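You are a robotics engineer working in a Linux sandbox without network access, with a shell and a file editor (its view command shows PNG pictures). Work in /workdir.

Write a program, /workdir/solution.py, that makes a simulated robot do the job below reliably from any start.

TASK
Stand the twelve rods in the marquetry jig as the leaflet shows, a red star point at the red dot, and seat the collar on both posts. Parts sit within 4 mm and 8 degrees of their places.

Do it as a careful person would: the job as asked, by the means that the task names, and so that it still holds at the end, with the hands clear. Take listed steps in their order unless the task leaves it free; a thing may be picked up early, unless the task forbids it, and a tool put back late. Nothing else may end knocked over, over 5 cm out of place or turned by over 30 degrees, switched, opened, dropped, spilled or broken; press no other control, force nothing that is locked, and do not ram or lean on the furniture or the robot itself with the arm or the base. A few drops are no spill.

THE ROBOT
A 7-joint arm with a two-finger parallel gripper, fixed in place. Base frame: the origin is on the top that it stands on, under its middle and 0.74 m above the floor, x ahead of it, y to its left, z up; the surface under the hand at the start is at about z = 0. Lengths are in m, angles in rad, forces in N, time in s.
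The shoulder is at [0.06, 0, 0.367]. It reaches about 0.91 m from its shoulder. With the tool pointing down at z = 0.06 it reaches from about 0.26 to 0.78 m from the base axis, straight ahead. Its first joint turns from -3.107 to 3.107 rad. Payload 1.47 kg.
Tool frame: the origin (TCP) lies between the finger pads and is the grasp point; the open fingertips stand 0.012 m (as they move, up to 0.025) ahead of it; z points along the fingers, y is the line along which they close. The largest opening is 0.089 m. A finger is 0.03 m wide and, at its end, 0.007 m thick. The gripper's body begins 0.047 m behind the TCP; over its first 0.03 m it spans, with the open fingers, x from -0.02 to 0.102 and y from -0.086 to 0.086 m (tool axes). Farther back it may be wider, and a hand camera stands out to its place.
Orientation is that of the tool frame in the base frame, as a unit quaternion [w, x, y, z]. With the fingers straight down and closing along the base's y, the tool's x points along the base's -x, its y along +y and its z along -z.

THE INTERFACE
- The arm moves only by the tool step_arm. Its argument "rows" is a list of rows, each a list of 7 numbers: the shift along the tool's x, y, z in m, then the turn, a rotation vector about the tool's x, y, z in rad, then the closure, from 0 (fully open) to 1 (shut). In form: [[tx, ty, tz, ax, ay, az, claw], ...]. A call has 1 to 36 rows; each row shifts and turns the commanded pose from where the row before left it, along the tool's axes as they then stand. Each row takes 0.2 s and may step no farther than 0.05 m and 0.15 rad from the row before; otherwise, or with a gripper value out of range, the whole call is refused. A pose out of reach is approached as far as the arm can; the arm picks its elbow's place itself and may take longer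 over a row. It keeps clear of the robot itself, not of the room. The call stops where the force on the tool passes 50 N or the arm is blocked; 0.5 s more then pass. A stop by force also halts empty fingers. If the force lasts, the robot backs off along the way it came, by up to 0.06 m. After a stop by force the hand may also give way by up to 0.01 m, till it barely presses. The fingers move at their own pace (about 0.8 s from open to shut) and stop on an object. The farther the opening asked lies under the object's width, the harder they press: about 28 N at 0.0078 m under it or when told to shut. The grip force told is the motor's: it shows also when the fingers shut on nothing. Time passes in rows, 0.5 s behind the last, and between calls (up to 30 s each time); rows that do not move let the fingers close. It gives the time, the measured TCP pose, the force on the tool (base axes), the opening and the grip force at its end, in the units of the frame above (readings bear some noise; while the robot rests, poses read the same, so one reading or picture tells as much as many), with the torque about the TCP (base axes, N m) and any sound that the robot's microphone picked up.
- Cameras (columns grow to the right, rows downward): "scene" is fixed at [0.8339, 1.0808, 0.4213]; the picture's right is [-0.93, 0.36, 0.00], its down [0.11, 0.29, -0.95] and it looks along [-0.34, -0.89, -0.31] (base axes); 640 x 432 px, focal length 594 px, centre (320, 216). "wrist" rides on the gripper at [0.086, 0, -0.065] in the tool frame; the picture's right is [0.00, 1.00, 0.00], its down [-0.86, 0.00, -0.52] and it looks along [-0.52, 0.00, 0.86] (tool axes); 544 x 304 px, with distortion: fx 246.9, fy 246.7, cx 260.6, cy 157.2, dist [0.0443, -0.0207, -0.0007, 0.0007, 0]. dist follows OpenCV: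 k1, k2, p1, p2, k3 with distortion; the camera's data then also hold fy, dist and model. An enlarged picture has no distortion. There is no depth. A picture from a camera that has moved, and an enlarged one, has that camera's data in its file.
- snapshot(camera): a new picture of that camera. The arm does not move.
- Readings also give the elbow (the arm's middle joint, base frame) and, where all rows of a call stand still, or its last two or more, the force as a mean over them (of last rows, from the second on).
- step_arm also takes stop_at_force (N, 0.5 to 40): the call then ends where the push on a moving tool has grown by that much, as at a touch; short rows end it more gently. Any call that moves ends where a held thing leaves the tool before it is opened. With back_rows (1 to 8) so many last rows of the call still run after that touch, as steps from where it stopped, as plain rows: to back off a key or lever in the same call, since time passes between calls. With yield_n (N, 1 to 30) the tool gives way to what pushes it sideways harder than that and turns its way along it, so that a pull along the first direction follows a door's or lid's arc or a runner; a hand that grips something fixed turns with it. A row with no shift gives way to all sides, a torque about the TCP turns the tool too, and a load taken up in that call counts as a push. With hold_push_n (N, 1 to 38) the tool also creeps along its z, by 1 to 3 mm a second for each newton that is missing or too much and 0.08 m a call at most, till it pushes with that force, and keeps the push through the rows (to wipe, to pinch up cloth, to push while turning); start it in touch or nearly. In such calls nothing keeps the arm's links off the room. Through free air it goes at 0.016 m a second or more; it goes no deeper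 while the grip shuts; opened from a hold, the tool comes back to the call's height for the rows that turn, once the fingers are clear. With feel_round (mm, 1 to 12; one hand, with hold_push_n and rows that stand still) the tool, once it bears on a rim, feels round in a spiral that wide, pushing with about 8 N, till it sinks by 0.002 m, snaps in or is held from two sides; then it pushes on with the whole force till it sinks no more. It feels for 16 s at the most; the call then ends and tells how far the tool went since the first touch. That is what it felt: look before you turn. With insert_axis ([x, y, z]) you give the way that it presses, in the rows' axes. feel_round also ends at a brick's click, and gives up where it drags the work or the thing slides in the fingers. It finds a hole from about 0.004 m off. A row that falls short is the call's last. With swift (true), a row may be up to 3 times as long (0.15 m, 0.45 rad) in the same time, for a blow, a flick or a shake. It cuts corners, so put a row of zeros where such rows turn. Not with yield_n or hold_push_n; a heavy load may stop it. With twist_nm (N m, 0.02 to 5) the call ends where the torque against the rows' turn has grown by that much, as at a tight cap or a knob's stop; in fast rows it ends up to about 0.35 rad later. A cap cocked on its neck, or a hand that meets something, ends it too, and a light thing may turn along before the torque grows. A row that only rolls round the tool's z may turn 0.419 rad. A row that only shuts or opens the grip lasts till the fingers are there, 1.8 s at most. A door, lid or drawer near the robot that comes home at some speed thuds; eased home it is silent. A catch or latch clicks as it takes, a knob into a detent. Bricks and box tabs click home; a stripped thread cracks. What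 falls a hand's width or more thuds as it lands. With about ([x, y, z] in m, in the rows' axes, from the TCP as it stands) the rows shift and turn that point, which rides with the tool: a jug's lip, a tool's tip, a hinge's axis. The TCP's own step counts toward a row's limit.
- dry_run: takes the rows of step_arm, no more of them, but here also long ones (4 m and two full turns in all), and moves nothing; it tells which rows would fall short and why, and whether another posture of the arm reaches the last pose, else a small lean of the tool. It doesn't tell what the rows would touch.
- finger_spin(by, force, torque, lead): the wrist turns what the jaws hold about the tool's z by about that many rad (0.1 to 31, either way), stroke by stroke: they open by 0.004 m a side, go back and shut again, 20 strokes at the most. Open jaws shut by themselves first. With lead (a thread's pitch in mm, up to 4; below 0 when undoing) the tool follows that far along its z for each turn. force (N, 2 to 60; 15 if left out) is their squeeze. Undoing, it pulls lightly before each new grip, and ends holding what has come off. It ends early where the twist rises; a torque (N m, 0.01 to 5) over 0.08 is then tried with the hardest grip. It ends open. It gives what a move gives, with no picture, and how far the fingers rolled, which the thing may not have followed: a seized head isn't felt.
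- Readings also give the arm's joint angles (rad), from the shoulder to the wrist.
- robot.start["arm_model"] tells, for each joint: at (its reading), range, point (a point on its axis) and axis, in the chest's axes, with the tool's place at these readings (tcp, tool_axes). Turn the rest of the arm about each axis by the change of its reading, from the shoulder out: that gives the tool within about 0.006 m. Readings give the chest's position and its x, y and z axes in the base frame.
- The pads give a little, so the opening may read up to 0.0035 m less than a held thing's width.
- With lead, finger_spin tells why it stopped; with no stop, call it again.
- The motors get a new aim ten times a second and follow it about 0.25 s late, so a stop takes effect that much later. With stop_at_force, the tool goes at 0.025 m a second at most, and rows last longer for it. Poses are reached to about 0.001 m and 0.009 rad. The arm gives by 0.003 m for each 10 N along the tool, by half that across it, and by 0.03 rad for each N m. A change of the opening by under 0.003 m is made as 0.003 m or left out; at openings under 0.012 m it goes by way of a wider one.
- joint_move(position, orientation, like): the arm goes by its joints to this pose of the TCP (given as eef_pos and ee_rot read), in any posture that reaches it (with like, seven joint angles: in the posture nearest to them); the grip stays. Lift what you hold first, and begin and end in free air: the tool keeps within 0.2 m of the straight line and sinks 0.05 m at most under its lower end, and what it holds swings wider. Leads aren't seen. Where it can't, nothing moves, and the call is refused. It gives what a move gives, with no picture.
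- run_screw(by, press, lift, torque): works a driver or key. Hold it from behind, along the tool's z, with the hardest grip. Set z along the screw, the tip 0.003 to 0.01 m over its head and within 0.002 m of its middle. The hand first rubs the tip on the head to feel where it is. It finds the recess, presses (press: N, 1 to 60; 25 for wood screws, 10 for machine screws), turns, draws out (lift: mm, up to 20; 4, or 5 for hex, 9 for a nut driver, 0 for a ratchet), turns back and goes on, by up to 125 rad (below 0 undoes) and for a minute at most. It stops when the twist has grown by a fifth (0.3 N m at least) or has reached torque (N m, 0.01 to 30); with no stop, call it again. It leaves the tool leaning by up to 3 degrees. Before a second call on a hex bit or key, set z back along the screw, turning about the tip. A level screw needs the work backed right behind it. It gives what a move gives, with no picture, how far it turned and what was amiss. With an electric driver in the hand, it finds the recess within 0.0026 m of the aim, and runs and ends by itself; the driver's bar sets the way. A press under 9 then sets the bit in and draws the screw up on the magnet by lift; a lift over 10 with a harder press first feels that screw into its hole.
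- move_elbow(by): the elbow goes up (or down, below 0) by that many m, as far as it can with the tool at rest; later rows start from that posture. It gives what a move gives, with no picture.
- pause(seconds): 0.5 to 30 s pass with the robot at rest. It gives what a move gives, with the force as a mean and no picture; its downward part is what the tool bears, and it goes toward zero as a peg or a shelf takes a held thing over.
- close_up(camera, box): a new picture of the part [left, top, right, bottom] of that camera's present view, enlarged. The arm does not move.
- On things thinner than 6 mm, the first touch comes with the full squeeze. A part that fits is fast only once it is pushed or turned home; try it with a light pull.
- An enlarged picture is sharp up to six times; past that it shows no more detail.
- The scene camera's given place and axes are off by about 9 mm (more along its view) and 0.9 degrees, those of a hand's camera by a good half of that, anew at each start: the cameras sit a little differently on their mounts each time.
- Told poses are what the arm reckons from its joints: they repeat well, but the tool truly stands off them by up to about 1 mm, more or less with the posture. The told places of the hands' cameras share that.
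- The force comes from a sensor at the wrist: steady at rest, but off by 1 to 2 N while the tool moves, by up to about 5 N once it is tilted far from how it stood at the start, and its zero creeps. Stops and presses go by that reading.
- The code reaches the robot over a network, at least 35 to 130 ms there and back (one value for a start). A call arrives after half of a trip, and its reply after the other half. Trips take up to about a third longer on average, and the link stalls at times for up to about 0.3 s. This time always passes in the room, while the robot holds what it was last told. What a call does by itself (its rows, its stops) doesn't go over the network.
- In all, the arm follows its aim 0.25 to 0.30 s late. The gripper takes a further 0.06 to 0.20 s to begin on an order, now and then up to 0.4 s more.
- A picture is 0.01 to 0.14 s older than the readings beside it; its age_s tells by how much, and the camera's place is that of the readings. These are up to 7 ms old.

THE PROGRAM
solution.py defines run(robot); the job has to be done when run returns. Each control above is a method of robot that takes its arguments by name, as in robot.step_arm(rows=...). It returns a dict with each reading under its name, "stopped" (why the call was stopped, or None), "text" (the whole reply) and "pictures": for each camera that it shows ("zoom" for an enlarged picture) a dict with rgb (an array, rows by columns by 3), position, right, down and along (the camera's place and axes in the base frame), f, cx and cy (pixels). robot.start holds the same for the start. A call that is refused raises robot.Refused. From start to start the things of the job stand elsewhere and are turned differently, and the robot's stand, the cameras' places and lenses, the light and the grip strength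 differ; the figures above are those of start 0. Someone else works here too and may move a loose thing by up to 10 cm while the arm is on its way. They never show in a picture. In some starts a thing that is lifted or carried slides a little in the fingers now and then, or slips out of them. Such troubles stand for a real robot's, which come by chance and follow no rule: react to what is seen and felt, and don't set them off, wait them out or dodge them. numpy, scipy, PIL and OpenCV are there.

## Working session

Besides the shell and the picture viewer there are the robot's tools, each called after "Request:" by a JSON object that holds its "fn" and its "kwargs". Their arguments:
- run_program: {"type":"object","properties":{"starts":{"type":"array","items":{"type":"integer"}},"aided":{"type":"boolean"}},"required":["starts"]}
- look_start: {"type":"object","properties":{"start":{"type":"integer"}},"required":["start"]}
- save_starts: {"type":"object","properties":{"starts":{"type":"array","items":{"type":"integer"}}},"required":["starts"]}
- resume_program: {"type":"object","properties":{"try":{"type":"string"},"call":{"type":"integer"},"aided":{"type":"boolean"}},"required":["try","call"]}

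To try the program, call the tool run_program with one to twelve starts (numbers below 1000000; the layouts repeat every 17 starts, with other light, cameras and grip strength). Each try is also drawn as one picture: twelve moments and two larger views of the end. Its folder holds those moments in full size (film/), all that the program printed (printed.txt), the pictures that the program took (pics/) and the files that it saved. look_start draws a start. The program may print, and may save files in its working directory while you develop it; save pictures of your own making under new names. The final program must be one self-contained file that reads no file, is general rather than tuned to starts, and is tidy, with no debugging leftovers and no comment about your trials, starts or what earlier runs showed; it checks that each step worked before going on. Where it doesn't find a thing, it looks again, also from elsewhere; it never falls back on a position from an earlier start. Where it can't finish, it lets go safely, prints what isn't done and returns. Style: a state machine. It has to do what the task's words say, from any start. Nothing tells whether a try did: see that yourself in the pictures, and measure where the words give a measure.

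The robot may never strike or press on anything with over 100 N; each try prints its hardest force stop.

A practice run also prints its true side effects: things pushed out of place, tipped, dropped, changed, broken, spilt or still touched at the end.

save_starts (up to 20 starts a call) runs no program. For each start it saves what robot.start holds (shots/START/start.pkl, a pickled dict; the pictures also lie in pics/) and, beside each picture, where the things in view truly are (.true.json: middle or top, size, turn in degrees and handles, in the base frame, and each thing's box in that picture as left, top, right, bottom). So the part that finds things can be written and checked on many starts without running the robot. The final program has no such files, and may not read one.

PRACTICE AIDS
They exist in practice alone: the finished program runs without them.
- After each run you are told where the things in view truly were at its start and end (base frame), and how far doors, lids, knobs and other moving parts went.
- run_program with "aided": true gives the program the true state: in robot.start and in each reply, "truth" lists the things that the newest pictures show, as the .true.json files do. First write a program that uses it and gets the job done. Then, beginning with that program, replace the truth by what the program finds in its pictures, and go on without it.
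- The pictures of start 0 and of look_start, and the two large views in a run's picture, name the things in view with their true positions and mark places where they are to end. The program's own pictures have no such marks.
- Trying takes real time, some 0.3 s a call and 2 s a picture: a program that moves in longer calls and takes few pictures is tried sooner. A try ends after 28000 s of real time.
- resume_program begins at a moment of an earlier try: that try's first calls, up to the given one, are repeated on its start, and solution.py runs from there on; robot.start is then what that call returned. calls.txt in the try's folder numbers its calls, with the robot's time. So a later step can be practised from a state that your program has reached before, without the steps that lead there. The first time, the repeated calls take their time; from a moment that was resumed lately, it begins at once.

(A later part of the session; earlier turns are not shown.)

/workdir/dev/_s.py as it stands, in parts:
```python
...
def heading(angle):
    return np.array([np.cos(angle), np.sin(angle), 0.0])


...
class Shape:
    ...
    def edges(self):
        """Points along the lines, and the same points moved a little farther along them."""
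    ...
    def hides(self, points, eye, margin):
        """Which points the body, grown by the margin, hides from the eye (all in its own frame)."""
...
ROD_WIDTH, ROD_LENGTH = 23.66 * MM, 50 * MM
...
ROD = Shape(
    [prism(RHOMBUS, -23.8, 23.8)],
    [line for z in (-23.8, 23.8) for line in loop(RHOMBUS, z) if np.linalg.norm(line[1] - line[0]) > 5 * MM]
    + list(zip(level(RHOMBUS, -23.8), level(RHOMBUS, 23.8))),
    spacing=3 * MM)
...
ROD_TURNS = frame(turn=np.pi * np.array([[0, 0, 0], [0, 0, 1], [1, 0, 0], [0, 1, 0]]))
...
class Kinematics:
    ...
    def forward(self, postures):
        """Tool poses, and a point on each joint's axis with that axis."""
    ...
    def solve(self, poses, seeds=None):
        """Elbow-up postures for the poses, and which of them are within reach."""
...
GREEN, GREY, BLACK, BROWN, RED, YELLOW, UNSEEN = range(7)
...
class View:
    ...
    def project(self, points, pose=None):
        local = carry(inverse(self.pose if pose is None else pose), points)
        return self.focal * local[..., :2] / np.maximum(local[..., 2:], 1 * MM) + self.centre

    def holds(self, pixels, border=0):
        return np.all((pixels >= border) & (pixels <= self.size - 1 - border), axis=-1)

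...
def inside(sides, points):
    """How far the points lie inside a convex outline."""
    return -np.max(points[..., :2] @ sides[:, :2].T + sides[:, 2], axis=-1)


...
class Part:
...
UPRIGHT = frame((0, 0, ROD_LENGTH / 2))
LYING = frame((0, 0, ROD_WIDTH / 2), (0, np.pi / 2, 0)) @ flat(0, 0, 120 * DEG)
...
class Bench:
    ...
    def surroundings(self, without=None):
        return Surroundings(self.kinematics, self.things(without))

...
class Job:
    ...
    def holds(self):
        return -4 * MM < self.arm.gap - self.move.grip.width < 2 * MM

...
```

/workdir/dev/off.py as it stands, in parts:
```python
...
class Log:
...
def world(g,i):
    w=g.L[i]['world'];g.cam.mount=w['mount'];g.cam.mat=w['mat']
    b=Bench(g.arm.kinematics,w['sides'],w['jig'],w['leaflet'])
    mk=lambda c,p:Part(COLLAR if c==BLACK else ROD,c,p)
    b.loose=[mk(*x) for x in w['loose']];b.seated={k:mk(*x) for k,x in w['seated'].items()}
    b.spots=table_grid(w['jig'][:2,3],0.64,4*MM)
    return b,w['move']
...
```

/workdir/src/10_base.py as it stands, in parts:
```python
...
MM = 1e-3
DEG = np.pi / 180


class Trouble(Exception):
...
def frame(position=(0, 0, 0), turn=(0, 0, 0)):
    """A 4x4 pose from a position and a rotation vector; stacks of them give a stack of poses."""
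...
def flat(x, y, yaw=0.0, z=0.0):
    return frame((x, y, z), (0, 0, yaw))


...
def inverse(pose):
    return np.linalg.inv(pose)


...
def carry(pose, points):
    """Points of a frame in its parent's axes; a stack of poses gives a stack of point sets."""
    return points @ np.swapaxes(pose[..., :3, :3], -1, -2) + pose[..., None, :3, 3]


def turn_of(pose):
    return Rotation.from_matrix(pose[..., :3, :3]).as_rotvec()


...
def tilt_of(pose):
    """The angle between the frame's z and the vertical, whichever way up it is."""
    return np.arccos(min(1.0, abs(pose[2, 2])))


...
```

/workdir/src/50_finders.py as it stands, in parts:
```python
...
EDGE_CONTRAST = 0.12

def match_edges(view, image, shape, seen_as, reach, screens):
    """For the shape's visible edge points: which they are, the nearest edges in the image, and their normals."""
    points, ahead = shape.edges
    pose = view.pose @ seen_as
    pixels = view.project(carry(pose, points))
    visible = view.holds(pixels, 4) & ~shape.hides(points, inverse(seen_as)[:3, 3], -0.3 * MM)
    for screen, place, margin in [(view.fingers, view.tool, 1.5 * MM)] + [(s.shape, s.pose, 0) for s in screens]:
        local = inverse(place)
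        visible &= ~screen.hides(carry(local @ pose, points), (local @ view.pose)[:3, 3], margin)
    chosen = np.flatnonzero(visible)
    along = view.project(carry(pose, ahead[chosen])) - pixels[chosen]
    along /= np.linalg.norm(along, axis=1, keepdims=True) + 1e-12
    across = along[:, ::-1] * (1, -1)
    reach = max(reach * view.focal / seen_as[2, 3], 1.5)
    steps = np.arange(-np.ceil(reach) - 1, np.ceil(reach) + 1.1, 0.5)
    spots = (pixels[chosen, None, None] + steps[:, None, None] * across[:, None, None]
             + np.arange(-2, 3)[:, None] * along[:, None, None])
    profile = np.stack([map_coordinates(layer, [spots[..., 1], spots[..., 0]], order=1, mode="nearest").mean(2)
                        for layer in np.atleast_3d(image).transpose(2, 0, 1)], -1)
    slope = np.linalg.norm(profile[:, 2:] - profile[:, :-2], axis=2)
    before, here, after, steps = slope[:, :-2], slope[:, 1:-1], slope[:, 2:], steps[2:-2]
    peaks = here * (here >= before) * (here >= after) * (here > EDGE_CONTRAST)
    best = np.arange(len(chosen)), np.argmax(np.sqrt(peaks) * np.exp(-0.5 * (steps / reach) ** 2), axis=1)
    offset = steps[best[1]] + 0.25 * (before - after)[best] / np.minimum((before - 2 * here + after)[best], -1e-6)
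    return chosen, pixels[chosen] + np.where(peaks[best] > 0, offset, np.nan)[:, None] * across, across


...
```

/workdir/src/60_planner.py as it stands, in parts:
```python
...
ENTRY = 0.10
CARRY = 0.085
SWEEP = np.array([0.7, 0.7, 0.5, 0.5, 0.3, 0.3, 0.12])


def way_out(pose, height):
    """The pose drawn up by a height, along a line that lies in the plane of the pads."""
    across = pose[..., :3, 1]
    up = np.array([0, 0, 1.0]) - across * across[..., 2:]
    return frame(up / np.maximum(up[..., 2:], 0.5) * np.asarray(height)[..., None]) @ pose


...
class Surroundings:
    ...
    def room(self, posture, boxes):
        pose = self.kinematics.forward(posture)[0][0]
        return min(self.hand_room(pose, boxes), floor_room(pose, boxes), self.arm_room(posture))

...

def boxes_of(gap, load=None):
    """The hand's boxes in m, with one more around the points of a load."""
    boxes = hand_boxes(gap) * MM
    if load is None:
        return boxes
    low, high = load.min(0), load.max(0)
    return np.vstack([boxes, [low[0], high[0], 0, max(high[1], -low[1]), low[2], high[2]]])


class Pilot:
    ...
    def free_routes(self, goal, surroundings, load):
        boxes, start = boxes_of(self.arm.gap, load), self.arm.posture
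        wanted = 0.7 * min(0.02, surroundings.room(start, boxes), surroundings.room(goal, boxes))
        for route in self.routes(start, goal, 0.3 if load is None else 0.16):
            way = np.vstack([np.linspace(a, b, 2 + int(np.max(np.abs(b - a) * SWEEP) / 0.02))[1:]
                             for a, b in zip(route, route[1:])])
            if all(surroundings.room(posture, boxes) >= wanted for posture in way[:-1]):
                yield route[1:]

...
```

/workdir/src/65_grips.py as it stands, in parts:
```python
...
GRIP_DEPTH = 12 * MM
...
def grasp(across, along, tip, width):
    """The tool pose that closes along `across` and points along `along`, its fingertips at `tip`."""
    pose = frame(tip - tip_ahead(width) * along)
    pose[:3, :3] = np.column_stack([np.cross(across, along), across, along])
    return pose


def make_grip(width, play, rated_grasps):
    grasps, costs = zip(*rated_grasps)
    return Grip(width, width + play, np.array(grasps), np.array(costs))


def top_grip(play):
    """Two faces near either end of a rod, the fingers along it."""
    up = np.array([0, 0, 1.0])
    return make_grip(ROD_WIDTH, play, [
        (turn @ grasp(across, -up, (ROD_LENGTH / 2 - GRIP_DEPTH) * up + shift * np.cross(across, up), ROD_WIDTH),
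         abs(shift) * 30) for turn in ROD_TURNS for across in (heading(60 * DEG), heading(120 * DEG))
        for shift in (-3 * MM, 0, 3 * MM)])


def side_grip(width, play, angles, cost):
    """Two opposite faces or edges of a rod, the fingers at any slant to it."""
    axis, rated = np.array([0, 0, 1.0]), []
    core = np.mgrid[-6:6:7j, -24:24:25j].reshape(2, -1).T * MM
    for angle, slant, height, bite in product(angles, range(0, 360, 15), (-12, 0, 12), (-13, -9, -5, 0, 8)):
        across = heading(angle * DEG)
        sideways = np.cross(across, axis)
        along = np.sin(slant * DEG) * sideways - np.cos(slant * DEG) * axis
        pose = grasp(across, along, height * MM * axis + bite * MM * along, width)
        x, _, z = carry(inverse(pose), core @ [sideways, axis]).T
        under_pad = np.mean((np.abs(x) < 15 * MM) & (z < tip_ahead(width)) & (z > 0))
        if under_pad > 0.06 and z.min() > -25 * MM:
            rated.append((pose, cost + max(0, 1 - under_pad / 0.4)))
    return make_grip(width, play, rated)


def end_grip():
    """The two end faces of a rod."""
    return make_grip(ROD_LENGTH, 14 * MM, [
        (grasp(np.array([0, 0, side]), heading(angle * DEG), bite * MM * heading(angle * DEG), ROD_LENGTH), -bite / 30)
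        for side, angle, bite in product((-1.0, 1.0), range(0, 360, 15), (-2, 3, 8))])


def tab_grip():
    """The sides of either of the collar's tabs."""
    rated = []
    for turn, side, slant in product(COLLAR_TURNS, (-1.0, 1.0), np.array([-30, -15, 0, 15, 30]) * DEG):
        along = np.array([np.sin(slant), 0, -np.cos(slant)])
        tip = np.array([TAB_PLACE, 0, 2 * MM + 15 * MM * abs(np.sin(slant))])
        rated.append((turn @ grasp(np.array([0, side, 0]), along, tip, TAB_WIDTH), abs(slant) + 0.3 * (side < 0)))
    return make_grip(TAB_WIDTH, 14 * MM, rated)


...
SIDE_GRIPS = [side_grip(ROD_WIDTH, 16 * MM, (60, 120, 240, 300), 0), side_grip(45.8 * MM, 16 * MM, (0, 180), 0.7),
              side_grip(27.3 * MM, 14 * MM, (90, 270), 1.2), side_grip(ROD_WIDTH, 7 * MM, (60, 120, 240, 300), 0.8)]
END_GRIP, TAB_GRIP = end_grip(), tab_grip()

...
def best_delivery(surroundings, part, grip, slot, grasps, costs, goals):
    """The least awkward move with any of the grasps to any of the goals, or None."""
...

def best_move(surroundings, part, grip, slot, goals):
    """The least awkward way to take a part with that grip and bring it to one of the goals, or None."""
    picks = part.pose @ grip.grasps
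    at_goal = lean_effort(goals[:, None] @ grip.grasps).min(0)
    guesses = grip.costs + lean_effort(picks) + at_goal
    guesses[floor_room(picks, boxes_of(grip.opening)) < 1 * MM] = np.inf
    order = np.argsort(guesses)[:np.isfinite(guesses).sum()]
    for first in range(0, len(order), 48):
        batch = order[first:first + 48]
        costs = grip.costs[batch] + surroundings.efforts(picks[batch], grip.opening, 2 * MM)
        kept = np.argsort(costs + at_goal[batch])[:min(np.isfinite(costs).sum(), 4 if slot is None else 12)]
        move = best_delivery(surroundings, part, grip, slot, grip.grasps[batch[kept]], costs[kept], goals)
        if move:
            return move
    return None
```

```bash
cd /workdir; cp -r src src_015; python3 - <<'E'
s=open('src/60_planner.py').read()
a=s.index('def way_out');b=s.index('def boxes_of')
new='''def pad_axes(pose):
    """Axes at the tool: y along its closing line and z as steeply up as the plane of the pads allows."""
    across = pose[..., :3, 1]
    up = UP - across * across[..., 2:]
    up /= np.linalg.norm(up, axis=-1, keepdims=True) + 1e-9
    axes = pose.copy()
    axes[..., :3, :3] = np.stack([np.cross(across, up), across, up], axis=-1)
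    return axes


def way_out(pose, height):
    """The pose drawn up by a height in the plane of the pads, and also backward where the stand overhangs."""
    overhung = np.linalg.norm(pose[..., :2, 3], axis=-1, keepdims=True) < OVERHANG
    way = pad_axes(pose)[..., :3, 2] - 3 * overhung * pose[..., :3, 2]
    return frame(way / np.maximum(way[..., 2:], 0.5) * height) @ pose


def box_distance(points, box):
    return np.sqrt(sum(np.maximum(np.maximum(box[2 * k] - points[..., k], points[..., k] - box[2 * k + 1]), 0) ** 2
                       for k in range(3)))


class Surroundings:
    """What the hand and the arm have to keep clear of: points, each with a margin, and walls round the mat.

    Tool poses at which something went wrong are shunned.
    """

    def __init__(self, kinematics, parts, sides=(), shunned=()):
        self.kinematics, self.sides, self.shunned = kinematics, sides, shunned
        self.points = np.vstack([carry(part.pose, part.shape.skin) for part in parts])
        self.margins = np.concatenate([np.full(len(part.shape.skin), part.shape.margin) for part in parts])
        self.tall = self.points[:, 2] > 0.09

    @cached_property
    def tree(self):
        return cKDTree(self.points)

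    def hand_room(self, pose, boxes):
        """The hand's least distance from any thing, up to 5 cm."""
        local = (self.points - pose[:3, 3]) @ pose[:3, :3]
        local[:, 1] = np.abs(local[:, 1])
        near = np.all((local > boxes[:, 0::2].min(0) - 0.06) & (local < boxes[:, 1::2].max(0) + 0.06), axis=1)
        local, margins = local[near], self.margins[near]
        return min([np.min(box_distance(local, box) - margins, initial=0.05) for box in boxes]
                   + [lowest(pose, boxes, np.array([-x, -y, 0])) - offset for x, y, offset in self.sides])

    def arm_room(self, posture):
        """The least distance of the forearm and the wrist from any thing."""
        tool, joints, _ = self.kinematics.forward(posture)
        elbow, wrist, flange = joints[0, 3], joints[0, 5], carry(tool[0], np.array([[0, 0, -0.16]]))[0]
        middles = np.vstack([np.linspace(elbow, wrist, 6), np.linspace(wrist, joints[0, 6], 3),
                             np.linspace(joints[0, 6], flange, 3)])
        radii = np.r_[np.linspace(0.09, 0.065, 6), [0.06] * 3, [0.05] * 3]
        rooms = [cdist(middles, self.points[self.tall]) - radii[:, None] - self.margins[self.tall], middles[:, 2] - radii]
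        if len(self.sides):
            rooms.append(inside(self.sides, middles[3:]) - radii[3:])
        return min(room.min() for room in rooms)

    def load_room(self, points):
        distances, nearest = self.tree.query(points)
        return np.min(distances - self.margins[nearest])

    def room(self, posture, boxes):
        pose = self.kinematics.forward(posture)[0][0]
        return min(self.hand_room(pose, boxes), lowest(pose, boxes), self.arm_room(posture))

    def efforts(self, poses, gap, least, load=None):
        """How awkward it is to work at each tool pose: infinite where the hand cannot get in with that least room.

        The points of a load have to come free on the way out.
        """
        boxes, efforts = boxes_of(gap), np.full(len(poses), np.inf)
        postures, workable = self.kinematics.solve(poses)
        entries, enterable = self.kinematics.solve(way_out(poses, ENTRY), postures)
        for k in np.flatnonzero(workable & enterable & (lowest(poses, boxes) > 1 * MM)):
            room = min(self.hand_room(poses[k], boxes), lowest(poses[k], boxes[2:]))
            if room <= least or min(self.arm_room(postures[k]), self.arm_room(entries[k])) < 5 * MM:
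                continue
            way = [way_out(poses[k], height) for height in (0.012, 0.025, 0.04, 0.065, ENTRY)]
            room = min(room, *(self.hand_room(pose, boxes) for pose in way))
            if room > least and (load is None or all(
                    self.load_room(load + (pose - poses[k])[:3, 3]) > -0.5 * MM for pose in way)):
                efforts[k] = lean_effort(poses[k]) + 2 * max(0, 1 - (room - least) / 0.012) ** 2
        return efforts + self.dread(poses)

    def dread(self, poses):
        """An added effort for each shunned pose that a tool pose is much like."""
        return sum(2.0 * (np.linalg.norm(poses[:, :3, 3] - pose[:3, 3], axis=1) < 15 * MM)
                   * (np.linalg.norm(turn_of(inverse(pose) @ poses), axis=1) < 20 * DEG) for pose in self.shunned)


def lean_effort(poses):
    return np.where(poses[..., 2, 2] < -0.2, 2 * (1 + poses[..., 2, 2]), np.inf)


def lowest(poses, boxes, up=UP):
    """The height of the hand's lowest corner."""
    local = (up @ poses[..., :3, :3])[..., None, :]
    heights = (np.minimum(local[..., 0] * boxes[:, 0], local[..., 0] * boxes[:, 1]) - np.abs(local[..., 1]) * boxes[:, 3]
               + np.minimum(local[..., 2] * boxes[:, 4], local[..., 2] * boxes[:, 5]))
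    return poses[..., :3, 3] @ up + heights.min(-1)


'''
s=s[:a]+new+s[b:]
s=s.replace("CARRY = 0.085\n","CARRY = 0.085\nOVERHANG = 0.26\n")
s=s.replace('''        wanted = 0.7 * min(0.02, surroundings.room(start, boxes), surroundings.room(goal, boxes))
''','''        least = min(0.02, surroundings.room(start, boxes), surroundings.room(goal, boxes))
        wanted = min(0.7 * least, least - 2 * MM)
''')
open('src/60_planner.py','w').write(s)
s=open('src/10_base.py').read()
s=s.replace("DEG = np.pi / 180\n","DEG = np.pi / 180\nUP = np.array([0, 0, 1.0])\n")
open('src/10_base.py','w').write(s)
s=open('src/65_grips.py').read()
s=s.replace('floor_room','lowest')
s=s.replace('''    up = np.array([0, 0, 1.0])
    return make_grip(ROD_WIDTH, play, [
        (turn @ grasp(across, -up, (ROD_LENGTH / 2 - GRIP_DEPTH) * up + shift * np.cross(across, up), ROD_WIDTH),''','''    return make_grip(ROD_WIDTH, play, [
        (turn @ grasp(across, -UP, (ROD_LENGTH / 2 - GRIP_DEPTH) * UP + shift * np.cross(across, UP), ROD_WIDTH),''')
s=s.replace("surroundings.efforts(picks[batch], grip.opening, 2 * MM)","surroundings.efforts(picks[batch], grip.opening, 2 * MM, load)")
s=s.replace("    picks = part.pose @ grip.grasps\n","    picks, load = part.pose @ grip.grasps, carry(part.pose, part.shape.skin)\n")
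open('src/65_grips.py','w').write(s)
E
cd dev; cat > u5.py <<'E'
from off import *
g=Log('/workdir/runs/015_start1')
b,m=world(g,48);k=b.kinematics
S=Surroundings(k,[b.stand])
for xy in [(0.153,-0.085),(0.074,-0.148),(0.158,-0.099),(0.171,0.101),(0.173,0.033),(0.159,-0.153)]:
  for yaw in range(0,180,30):
    part=Part(ROD,BROWN,flat(*xy,yaw*DEG)@UPRIGHT);load=carry(part.pose,ROD.skin);out=[]
    for gr in SIDE_GRIPS:
        picks=part.pose@gr.grasps
        ok=np.isfinite(lean_effort(picks))&(lowest(picks,boxes_of(gr.opening))>1e-3)
        e=S.efforts(picks[ok],gr.opening,2*MM,load)+gr.costs[ok]
        out.append('%d/%.1f/%d'%(np.isfinite(e).sum(),e.min(),tilt_of(picks[ok][e.argmin()])/DEG))
    print(xy,yaw,out)
E
time python3 u5.py
```

```text
(0.153, -0.085) 0 ['4/2.0/45', '0/inf/0', '18/1.5/29', '6/2.7/45']
(0.153, -0.085) 30 ['18/0.3/29', '0/inf/0', '2/3.3/45', '18/1.1/29']
(0.153, -0.085) 60 ['2/2.1/45', '3/3.6/45', '0/inf/0', '3/2.7/45']
(0.153, -0.085) 90 ['0/inf/0', '18/1.0/29', '0/inf/0', '0/inf/0']
(0.153, -0.085) 120 ['2/2.0/45', '0/inf/0', '0/inf/0', '3/2.7/45']
(0.153, -0.085) 150 ['18/0.3/29', '0/inf/0', '2/3.2/45', '18/1.1/29']
(0.074, -0.148) 0 ['0/inf/0', '18/1.0/29', '0/inf/0', '0/inf/0']
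(0.074, -0.148) 30 ['2/2.6/45', '0/inf/0', '0/inf/0', '2/3.0/45']
(0.074, -0.148) 60 ['6/1.3/45', '0/inf/0', '1/3.9/45', '6/2.1/45']
(0.074, -0.148) 90 ['1/2.6/45', '0/inf/0', '6/2.5/45', '2/3.0/45']
(0.074, -0.148) 120 ['6/1.3/45', '0/inf/0', '1/3.8/45', '6/2.1/45']
(0.074, -0.148) 150 ['1/2.6/45', '0/inf/0', '0/inf/0', '2/3.0/45']
(0.158, -0.099) 0 ['14/1.7/45', '0/inf/0', '18/1.5/29', '15/2.3/29']
(0.158, -0.099) 30 ['18/0.3/29', '0/inf/0', '5/2.9/45', '18/1.1/29']
(0.158, -0.099) 60 ['5/1.7/45', '4/2.6/45', '0/inf/0', '6/2.5/45']
(0.158, -0.099) 90 ['0/inf/0', '18/1.0/29', '0/inf/0', '0/inf/0']
(0.158, -0.099) 120 ['9/1.7/45', '2/2.6/45', '0/inf/0', '9/2.3/29']
(0.158, -0.099) 150 ['18/0.3/29', '0/inf/0', '9/2.9/45', '18/1.1/29']
(0.171, 0.101) 0 ['34/0.7/29', '0/inf/0', '18/1.5/29', '35/1.3/29']
(0.171, 0.101) 30 ['18/0.3/29', '0/inf/0', '17/2.0/29', '18/1.1/29']
(0.171, 0.101) 60 ['17/0.7/29', '13/1.8/45', '0/inf/0', '18/1.3/29']
(0.171, 0.101) 90 ['0/inf/0', '18/1.0/29', '0/inf/0', '0/inf/0']
(0.171, 0.101) 120 ['17/0.9/29', '11/1.9/45', '0/inf/0', '17/1.5/29']
(0.171, 0.101) 150 ['18/0.3/29', '0/inf/0', '17/2.2/45', '18/1.1/29']
(0.173, 0.033) 0 ['32/0.5/29', '0/inf/0', '18/1.5/29', '33/1.2/29']
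(0.173, 0.033) 30 ['18/0.3/29', '0/inf/0', '17/1.7/29', '18/1.1/29']
(0.173, 0.033) 60 ['17/0.5/29', '13/1.8/45', '0/inf/0', '18/1.3/29']
(0.173, 0.033) 90 ['0/inf/0', '18/1.0/29', '0/inf/0', '0/inf/0']
(0.173, 0.033) 120 ['15/0.5/29', '15/1.8/45', '0/inf/0', '15/1.2/29']
(0.173, 0.033) 150 ['18/0.3/29', '0/inf/0', '15/1.8/29', '18/1.1/29']
(0.159, -0.153) 0 ['35/0.3/29', '20/1.0/29', '18/1.5/29', '35/1.1/29']
(0.159, -0.153) 30 ['22/0.3/29', '29/1.0/29', '5/2.9/45', '23/1.1/29']
(0.159, -0.153) 60 ['26/0.3/29', '30/1.0/29', '4/3.0/45', '26/1.1/29']
(0.159, -0.153) 90 ['34/0.3/29', '18/1.0/29', '22/1.5/29', '35/1.1/29']
(0.159, -0.153) 120 ['51/0.3/29', '3/2.7/45', '30/1.5/29', '51/1.1/29']
(0.159, -0.153) 150 ['48/0.3/29', '2/3.3/45', '30/1.5/29', '48/1.1/29']
real	0m25.360s
user	0m25.175s
sys	0m0.144s
```

```bash
cd /workdir; python3 - <<'E'
s=open('src/65_grips.py').read()
s=s.replace('''def end_grip():''','''def lying_grip():
    """The slanted faces of a rod that lies on the mat, the pads going in as deep as the mat lets them."""
    rated = []
    for angle, side, end, slant, height in product((60, 120, 240, 300), (-1, 1), (-1, 1), (20, 30, 40), (-8, 0, 6)):
        across = heading(angle * DEG)
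        inward, downward = side * np.cross(across, UP), end * UP
        along = np.cos(slant * DEG) * inward + np.sin(slant * DEG) * downward
        tip = height * MM * downward - (0.5 * MM + 15 * MM * np.sin(slant * DEG)) * inward
        rated.append((grasp(across, along, tip, ROD_WIDTH), slant / 25 - height / 40))
    return make_grip(ROD_WIDTH, 7 * MM, rated)


def end_grip():''')
s=s.replace("END_GRIP, TAB_GRIP = end_grip(), tab_grip()","LYING_GRIP, END_GRIP, TAB_GRIP = lying_grip(), end_grip(), tab_grip()")
s=s.replace('''    axis, rated = np.array([0, 0, 1.0]), []
    core =''','''    rated = []
    core =''').replace('''        sideways = np.cross(across, axis)
        along = np.sin(slant * DEG) * sideways - np.cos(slant * DEG) * axis
        pose = grasp(across, along, height * MM * axis + bite * MM * along, width)
        x, _, z = carry(inverse(pose), core @ [sideways, axis]).T''','''        sideways = np.cross(across, UP)
        along = np.sin(slant * DEG) * sideways - np.cos(slant * DEG) * UP
        pose = grasp(across, along, height * MM * UP + bite * MM * along, width)
        x, _, z = carry(inverse(pose), core @ [sideways, UP]).T''')
open('src/65_grips.py','w').write(s)
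E
cd dev; cat > u6.py <<'E'
from off import *
g=Log('/workdir/runs/015_start1')
b,m=world(g,48);k=b.kinematics
S=Surroundings(k,[b.stand])
goals=np.array([flat(0.06+r,0,yaw*DEG)@st for r in (0.5,) for yaw in range(0,360,30) for st in UPRIGHT@ROD_TURNS[::2]])
for r in (0.2,0.3,0.4,0.5,0.6,0.7):
  out=[]
  for yaw in range(0,360,45):
    part=Part(ROD,BROWN,flat(0.06+r,0,yaw*DEG)@LYING)
    mv=best_move(S,part,LYING_GRIP,None,goals)
    out.append(mv and '%.1f/%d/%d/%.1f/%.0f'%(mv.effort,tilt_of(mv.pick)/DEG,tilt_of(mv.release)/DEG,lowest(mv.pick,boxes_of(mv.grip.opening))*1e3,lowest(mv.release,boxes_of(mv.grip.opening))*1e3))
  print(r,out)
E
time python3 u6.py
```

```text
0.2 ['3.5/35/70/1.1/7', '2.7/35/70/1.1/15', None, '2.7/35/70/1.1/15', '3.5/35/70/1.1/7', None, None, None]
0.3 [None, '3.5/35/70/1.1/7', None, '3.5/35/70/1.1/7', None, None, None, None]
0.4 [None, '3.5/35/70/1.1/7', None, '3.5/35/70/1.1/7', None, None, None, None]
0.5 [None, None, None, None, None, None, None, None]
0.6 [None, '3.5/35/70/1.1/7', None, '3.5/35/70/1.1/7', None, '3.5/35/70/1.1/7', None, '3.5/35/70/1.1/7']
0.7 ['3.5/35/70/1.1/7', '3.5/35/70/1.1/7', None, '3.5/35/70/1.1/7', '3.5/35/70/1.1/7', None, None, None]
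real	0m9.513s
user	0m9.508s
sys	0m0.081s
```

```bash
cd /workdir/dev; cat > u7.py <<'E'
from off import *
g=Log('/workdir/runs/015_start1')
b,m=world(g,48);k=b.kinematics
S=Surroundings(k,[b.stand]);gr=LYING_GRIP
for r in (0.3,0.5):
  for yaw in range(0,360,90):
    part=Part(ROD,BROWN,flat(0.06+r,0,yaw*DEG)@LYING)
    picks=part.pose@gr.grasps
    ok=np.flatnonzero(np.isfinite(lean_effort(picks))&(lowest(picks,boxes_of(gr.opening))>1e-3))
    e=S.efforts(picks[ok],gr.opening,2*MM)
    print(r,yaw,len(ok),k.solve(picks[ok])[1].sum(),np.isfinite(e).sum())
for i in ok:
    gs=gr.grasps[i]
    row=[]
    for r in (0.4,0.5,0.6,0.7):
        goals=np.array([flat(0.06+r,0,yaw*DEG)@st for yaw in range(0,360,30) for st in UPRIGHT@ROD_TURNS[::2]])
        rel=goals@gs;rel=rel[np.isfinite(lean_effort(rel))]
        row.append((int(k.solve(rel)[1].sum()),int(np.isfinite(S.efforts(rel,0.029,4*MM)).sum())))
    print(i,'lean %.0f/%.0f'%(tilt_of(picks[i])/DEG,tilt_of(rel[0])/DEG),'cam up %.2f'%picks[i][2,0],'low %.0f %.0f'%(lowest(rel[0],boxes_of(0.029)[:2])*1e3,lowest(rel[0],boxes_of(0.029)[2:])*1e3),row)
E
time python3 u7.py
```

```text
0.3 0 30 30 30
0.3 90 30 30 4
0.3 180 30 30 30
0.3 270 30 30 30
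0.5 0 30 29 29
0.5 90 30 30 30
0.5 180 30 29 29
0.5 270 30 30 30
36 lean 36/70 cam up -0.30 low 19 15 [(8, 6), (4, 4), (5, 4), (5, 4)]
37 lean 36/70 cam up -0.30 low 11 7 [(8, 6), (4, 4), (5, 4), (5, 4)]
38 lean 36/70 cam up -0.30 low 5 1 [(8, 0), (4, 0), (5, 0), (5, 0)]
39 lean 41/60 cam up -0.43 low 20 36 [(6, 6), (7, 7), (7, 7), (5, 5)]
40 lean 41/60 cam up -0.43 low 12 28 [(6, 6), (7, 7), (7, 7), (5, 5)]
41 lean 41/60 cam up -0.43 low 6 22 [(6, 6), (7, 7), (7, 7), (5, 5)]
45 lean 36/70 cam up 0.30 low 19 -44 [(10, 0), (6, 0), (6, 0), (4, 0)]
46 lean 36/70 cam up 0.30 low 11 -52 [(10, 0), (6, 0), (6, 0), (4, 0)]
47 lean 36/70 cam up 0.30 low 5 -58 [(10, 0), (6, 0), (6, 0), (4, 0)]
48 lean 41/60 cam up 0.43 low 20 -24 [(11, 0), (8, 0), (6, 0), (4, 0)]
49 lean 41/60 cam up 0.43 low 12 -32 [(11, 0), (8, 0), (6, 0), (4, 0)]
50 lean 41/60 cam up 0.43 low 6 -38 [(11, 0), (8, 0), (6, 0), (4, 0)]
51 lean 48/50 cam up 0.56 low 22 -3 [(11, 0), (8, 0), (4, 0), (4, 0)]
52 lean 48/50 cam up 0.56 low 14 -11 [(11, 0), (8, 0), (4, 0), (4, 0)]
53 lean 48/50 cam up 0.56 low 8 -17 [(11, 0), (8, 0), (4, 0), (4, 0)]
126 lean 36/70 cam up 0.30 low 19 -44 [(10, 0), (6, 0), (6, 0), (4, 0)]
127 lean 36/70 cam up 0.30 low 11 -52 [(10, 0), (6, 0), (6, 0), (4, 0)]
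128 lean 36/70 cam up 0.30 low 5 -58 [(10, 0), (6, 0), (6, 0), (4, 0)]
129 lean 41/60 cam up 0.43 low 20 -24 [(11, 0), (8, 0), (6, 0), (4, 0)]
130 lean 41/60 cam up 0.43 low 12 -32 [(11, 0), (8, 0), (6, 0), (4, 0)]
131 lean 41/60 cam up 0.43 low 6 -38 [(11, 0), (8, 0), (6, 0), (4, 0)]
132 lean 48/50 cam up 0.56 low 22 -3 [(11, 0), (8, 0), (4, 0), (4, 0)]
133 lean 48/50 cam up 0.56 low 14 -11 [(11, 0), (8, 0), (4, 0), (4, 0)]
134 lean 48/50 cam up 0.56 low 8 -17 [(11, 0), (8, 0), (4, 0), (4, 0)]
135 lean 36/70 cam up -0.30 low 19 15 [(8, 6), (4, 4), (5, 4), (5, 4)]
136 lean 36/70 cam up -0.30 low 11 7 [(8, 6), (4, 4), (5, 4), (5, 4)]
137 lean 36/70 cam up -0.30 low 5 1 [(8, 0), (4, 0), (5, 0), (5, 0)]
138 lean 41/60 cam up -0.43 low 20 36 [(6, 6), (7, 7), (7, 7), (5, 5)]
139 lean 41/60 cam up -0.43 low 12 28 [(6, 6), (7, 7), (7, 7), (5, 5)]
140 lean 41/60 cam up -0.43 low 6 22 [(6, 6), (7, 7), (7, 7), (5, 5)]
real	0m7.489s
user	0m7.653s
sys	0m0.073s
```

```bash
cd /workdir; python3 - <<'E'
s=open('src/65_grips.py').read()
a=s.index('def best_move')
s=s[:a]+'''def best_move(surroundings, part, grip, slot, goals):
    """The least awkward way to take a part with that grip and bring it to one of the goals, or None."""
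    def guess(poses):
        boxes = boxes_of(grip.opening)
        clear = (lowest(poses, boxes) > 1 * MM) & (lowest(poses, boxes[2:]) > 4 * MM)
        return np.where(clear, lean_effort(poses), np.inf)

    picks, load = part.pose @ grip.grasps, carry(part.pose, part.shape.skin)
    guesses = grip.costs + guess(picks)
    at_goal = np.full(len(picks), np.inf)
    at_goal[np.isfinite(guesses)] = guess(goals[:, None] @ grip.grasps[np.isfinite(guesses)]).min(0)
    order = np.argsort(guesses + at_goal)[:np.isfinite(at_goal).sum()]
    for first in range(0, len(order), 48):
        batch = order[first:first + 48]
        costs = grip.costs[batch] + surroundings.efforts(picks[batch], grip.opening, 2 * MM, load)
        kept = np.argsort(costs + at_goal[batch])[:min(np.isfinite(costs).sum(), 4 if slot is None else 12)]
        move = best_delivery(surroundings, part, grip, slot, grip.grasps[batch[kept]], costs[kept], goals)
        if move:
            return move
    return None


'''
open('src/65_grips.py','w').write(s)
E
cd dev; time python3 u6.py
```

```text
0.2 ['2.7/35/70/1.1/15', '2.7/35/70/1.1/15', None, '2.7/35/70/1.1/15', '2.7/35/70/1.1/15', '2.7/35/70/1.1/15', '2.7/35/70/1.1/15', '2.7/35/70/1.1/15']
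0.3 ['2.7/35/70/1.1/15', '2.7/35/70/1.1/15', None, '2.7/35/70/1.1/15', '2.7/35/70/1.1/15', '2.7/35/70/1.1/15', '2.7/35/70/1.1/15', '2.7/35/70/1.1/15']
0.4 ['2.7/35/70/1.1/15', '2.7/35/70/1.1/15', '2.7/35/70/1.1/15', '2.7/35/70/1.1/15', '2.7/35/70/1.1/15', '2.7/35/70/1.1/15', '2.7/35/70/1.1/15', '2.7/35/70/1.1/15']
0.5 ['2.7/35/70/1.1/15', '2.7/35/70/1.1/15', '2.7/35/70/1.1/15', '2.7/35/70/1.1/15', '2.7/35/70/1.1/15', '2.7/35/70/1.1/15', '2.7/35/70/1.1/15', '2.7/35/70/1.1/15']
0.6 ['2.7/35/70/1.1/15', '2.7/35/70/1.1/15', '2.7/35/70/1.1/15', '2.7/35/70/1.1/15', '2.7/35/70/1.1/15', '2.7/35/70/1.1/15', None, '2.7/35/70/1.1/15']
0.7 ['2.7/35/70/1.1/15', '2.7/35/70/1.1/15', '2.7/35/70/1.1/15', '2.7/35/70/1.1/15', '2.7/35/70/1.1/15', None, None, None]
real	0m5.815s
user	0m5.997s
sys	0m0.078s
```

```bash
cd /workdir; python3 - <<'E'
s=open('src/50_finders.py').read()
a=s.index('def match_edges');b=s.index('    reach = max(reach * view.focal')
s=s[:a]+'''def visible_edges(view, shape, pose, screens):
    """Which of the shape's edge points the picture shows."""
    points = shape.edges[0]
    visible = view.holds(view.project(carry(pose, points)), 4)
    for screen, place, margin in ([(shape, pose, -0.3 * MM), (view.fingers, view.tool, 1.5 * MM)]
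                                  + [(part.shape, part.pose, 0) for part in screens]):
        local = inverse(place)
        visible &= ~screen.hides(carry(local @ pose, points), (local @ view.pose)[:3, 3], margin)
    return np.flatnonzero(visible)


def edge_pixels(view, shape, pose, chosen):
    """Where the chosen edge points lie in the picture, and the directions of the edges there."""
    pixels, ahead = (view.project(carry(pose, points[chosen])) for points in shape.edges)
    return pixels, (ahead - pixels) / (np.linalg.norm(ahead - pixels, axis=-1, keepdims=True) + 1e-12)


def edge_scores(views, shape, poses, screens=()):
    """How sharp the pictures are, from 0 to 1, across the shape's edges at each of some poses that are much alike."""
    middle, total, count = poses[len(poses) // 2], np.zeros(len(poses)), 0
    for view in views:
        chosen = visible_edges(view, shape, middle, screens)
        if len(chosen):
            pixels, along = edge_pixels(view, shape, poses, chosen)
            step = max(0.4 * MM * view.focal / np.linalg.norm(middle[:3, 3] - view.pose[:3, 3]), 1.0)
            image = cv2.GaussianBlur(view.smooth, (0, 0), 0.6 * step)
            left, right = (cv2.remap(image, np.float32(pixels + side * step * along[..., ::-1] * (1, -1)), None,
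                                     cv2.INTER_LINEAR, borderMode=cv2.BORDER_REPLICATE) for side in (-1, 1))
            total += np.tanh(np.linalg.norm(left - right, axis=-1) / (5 * EDGE_CONTRAST)).sum(1)
            count += len(chosen)
    return total / max(count, 20)


def match_edges(view, image, shape, seen_as, reach, screens):
    """For the shape's visible edge points: which they are, the nearest edges in the image, and their normals."""
    chosen = visible_edges(view, shape, view.pose @ seen_as, screens)
    pixels, along = edge_pixels(view, shape, view.pose @ seen_as, chosen)
    across = along[:, ::-1] * (1, -1)
'''+s[b:]
s=s.replace("pixels[chosen, None, None] + steps","pixels[:, None, None] + steps").replace("return chosen, pixels[chosen] + np.where","return chosen, pixels + np.where")
open('src/50_finders.py','w').write(s)
E
cd dev; cat > u8.py <<'E'
from off import *
g=Log('/workdir/runs/015_start1')
for i,l in enumerate(g.L):
    if 'gauge' not in l['tag']: continue
    b,m=world(g,i);v=g.view(i)
    pose=v.tool@inverse(m['grasp']);ax=pad_axes(v.tool@frame((0,0,0.018)))
    ds=np.arange(-8,8.1,0.5)
    grid=np.array(list(product([-1,0,1],ds,np.arange(-4,4.1,1))))
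    poses=ax@frame(np.c_[grid[:,0],0*grid[:,0],grid[:,1]]*MM,np.outer(grid[:,2]*DEG,(0,1,0)))@inverse(ax)@pose
    t=time.time();sc=edge_scores([v],ROD,poses).reshape(3,len(ds),-1)
    print(i,grid[sc.argmax()],'%.2f'%(time.time()-t),' '.join('%2.0f'%(100*x) for x in sc.max((0,2))))
E
python3 u8.py
```

```text
17 [1.  0.5 3. ] 0.02 79 79 78 79 80 80 81 82 86 89 89 89 91 91 93 93 93 94 93 93 93 92 88 83 81 81 81 81 81 79 78 78 78
18 [ 1. -2.  2.] 0.01 79 79 79 80 79 80 80 82 86 89 93 94 95 94 94 95 93 94 94 91 87 85 79 77 75 74 73 72 71 70 69 69 70
22 [1. 1. 4.] 0.01 79 81 82 81 82 81 82 81 83 86 88 89 89 89 91 91 90 92 92 91 92 89 89 83 81 80 79 78 76 76 76 75 73
23 [1.  1.5 3. ] 0.01 81 81 81 81 81 81 81 80 81 81 84 87 89 89 90 90 90 92 93 95 94 93 92 91 88 81 81 80 77 75 74 73 74
27 [1. 1. 4.] 0.01 86 86 86 86 86 86 86 86 86 86 86 86 88 88 89 93 93 94 96 95 94 94 94 93 92 89 89 90 89 86 85 84 85
28 [ 1.  -0.5  4. ] 0.01 85 85 86 86 86 86 87 89 90 91 92 93 94 94 96 96 96 96 95 94 92 89 90 90 89 87 86 86 86 85 82 77 76
32 [1. 1. 3.] 0.01 86 86 86 86 86 86 87 87 87 86 88 88 89 91 92 93 93 93 94 94 92 92 91 91 85 84 84 83 81 79 79 78 77
33 [0.  1.5 4. ] 0.01 84 84 85 85 85 85 85 85 85 86 88 90 92 91 92 93 94 94 93 94 93 93 90 84 79 77 76 75 75 74 72 71 71
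37 [ 0.  -0.5  3. ] 0.01 44 43 42 43 43 43 43 44 45 47 46 49 65 83 87 90 89 90 90 88 88 85 71 63 60 59 58 58 57 58 55 55 54
38 [ 0. -1.  1.] 0.01 44 46 47 49 48 48 47 48 50 50 68 83 84 84 85 84 83 81 75 67 63 61 58 57 58 56 56 57 57 58 59 60 56
41 [1.  0.5 3. ] 0.01 80 82 84 85 86 87 87 87 87 89 91 93 94 95 95 95 95 96 95 96 95 94 92 87 84 84 83 83 83 83 82 81 81
42 [1. 1. 4.] 0.01 79 80 81 82 83 85 85 85 86 86 88 89 91 92 93 93 93 95 95 94 95 94 94 92 89 85 83 81 78 78 78 80 79
```

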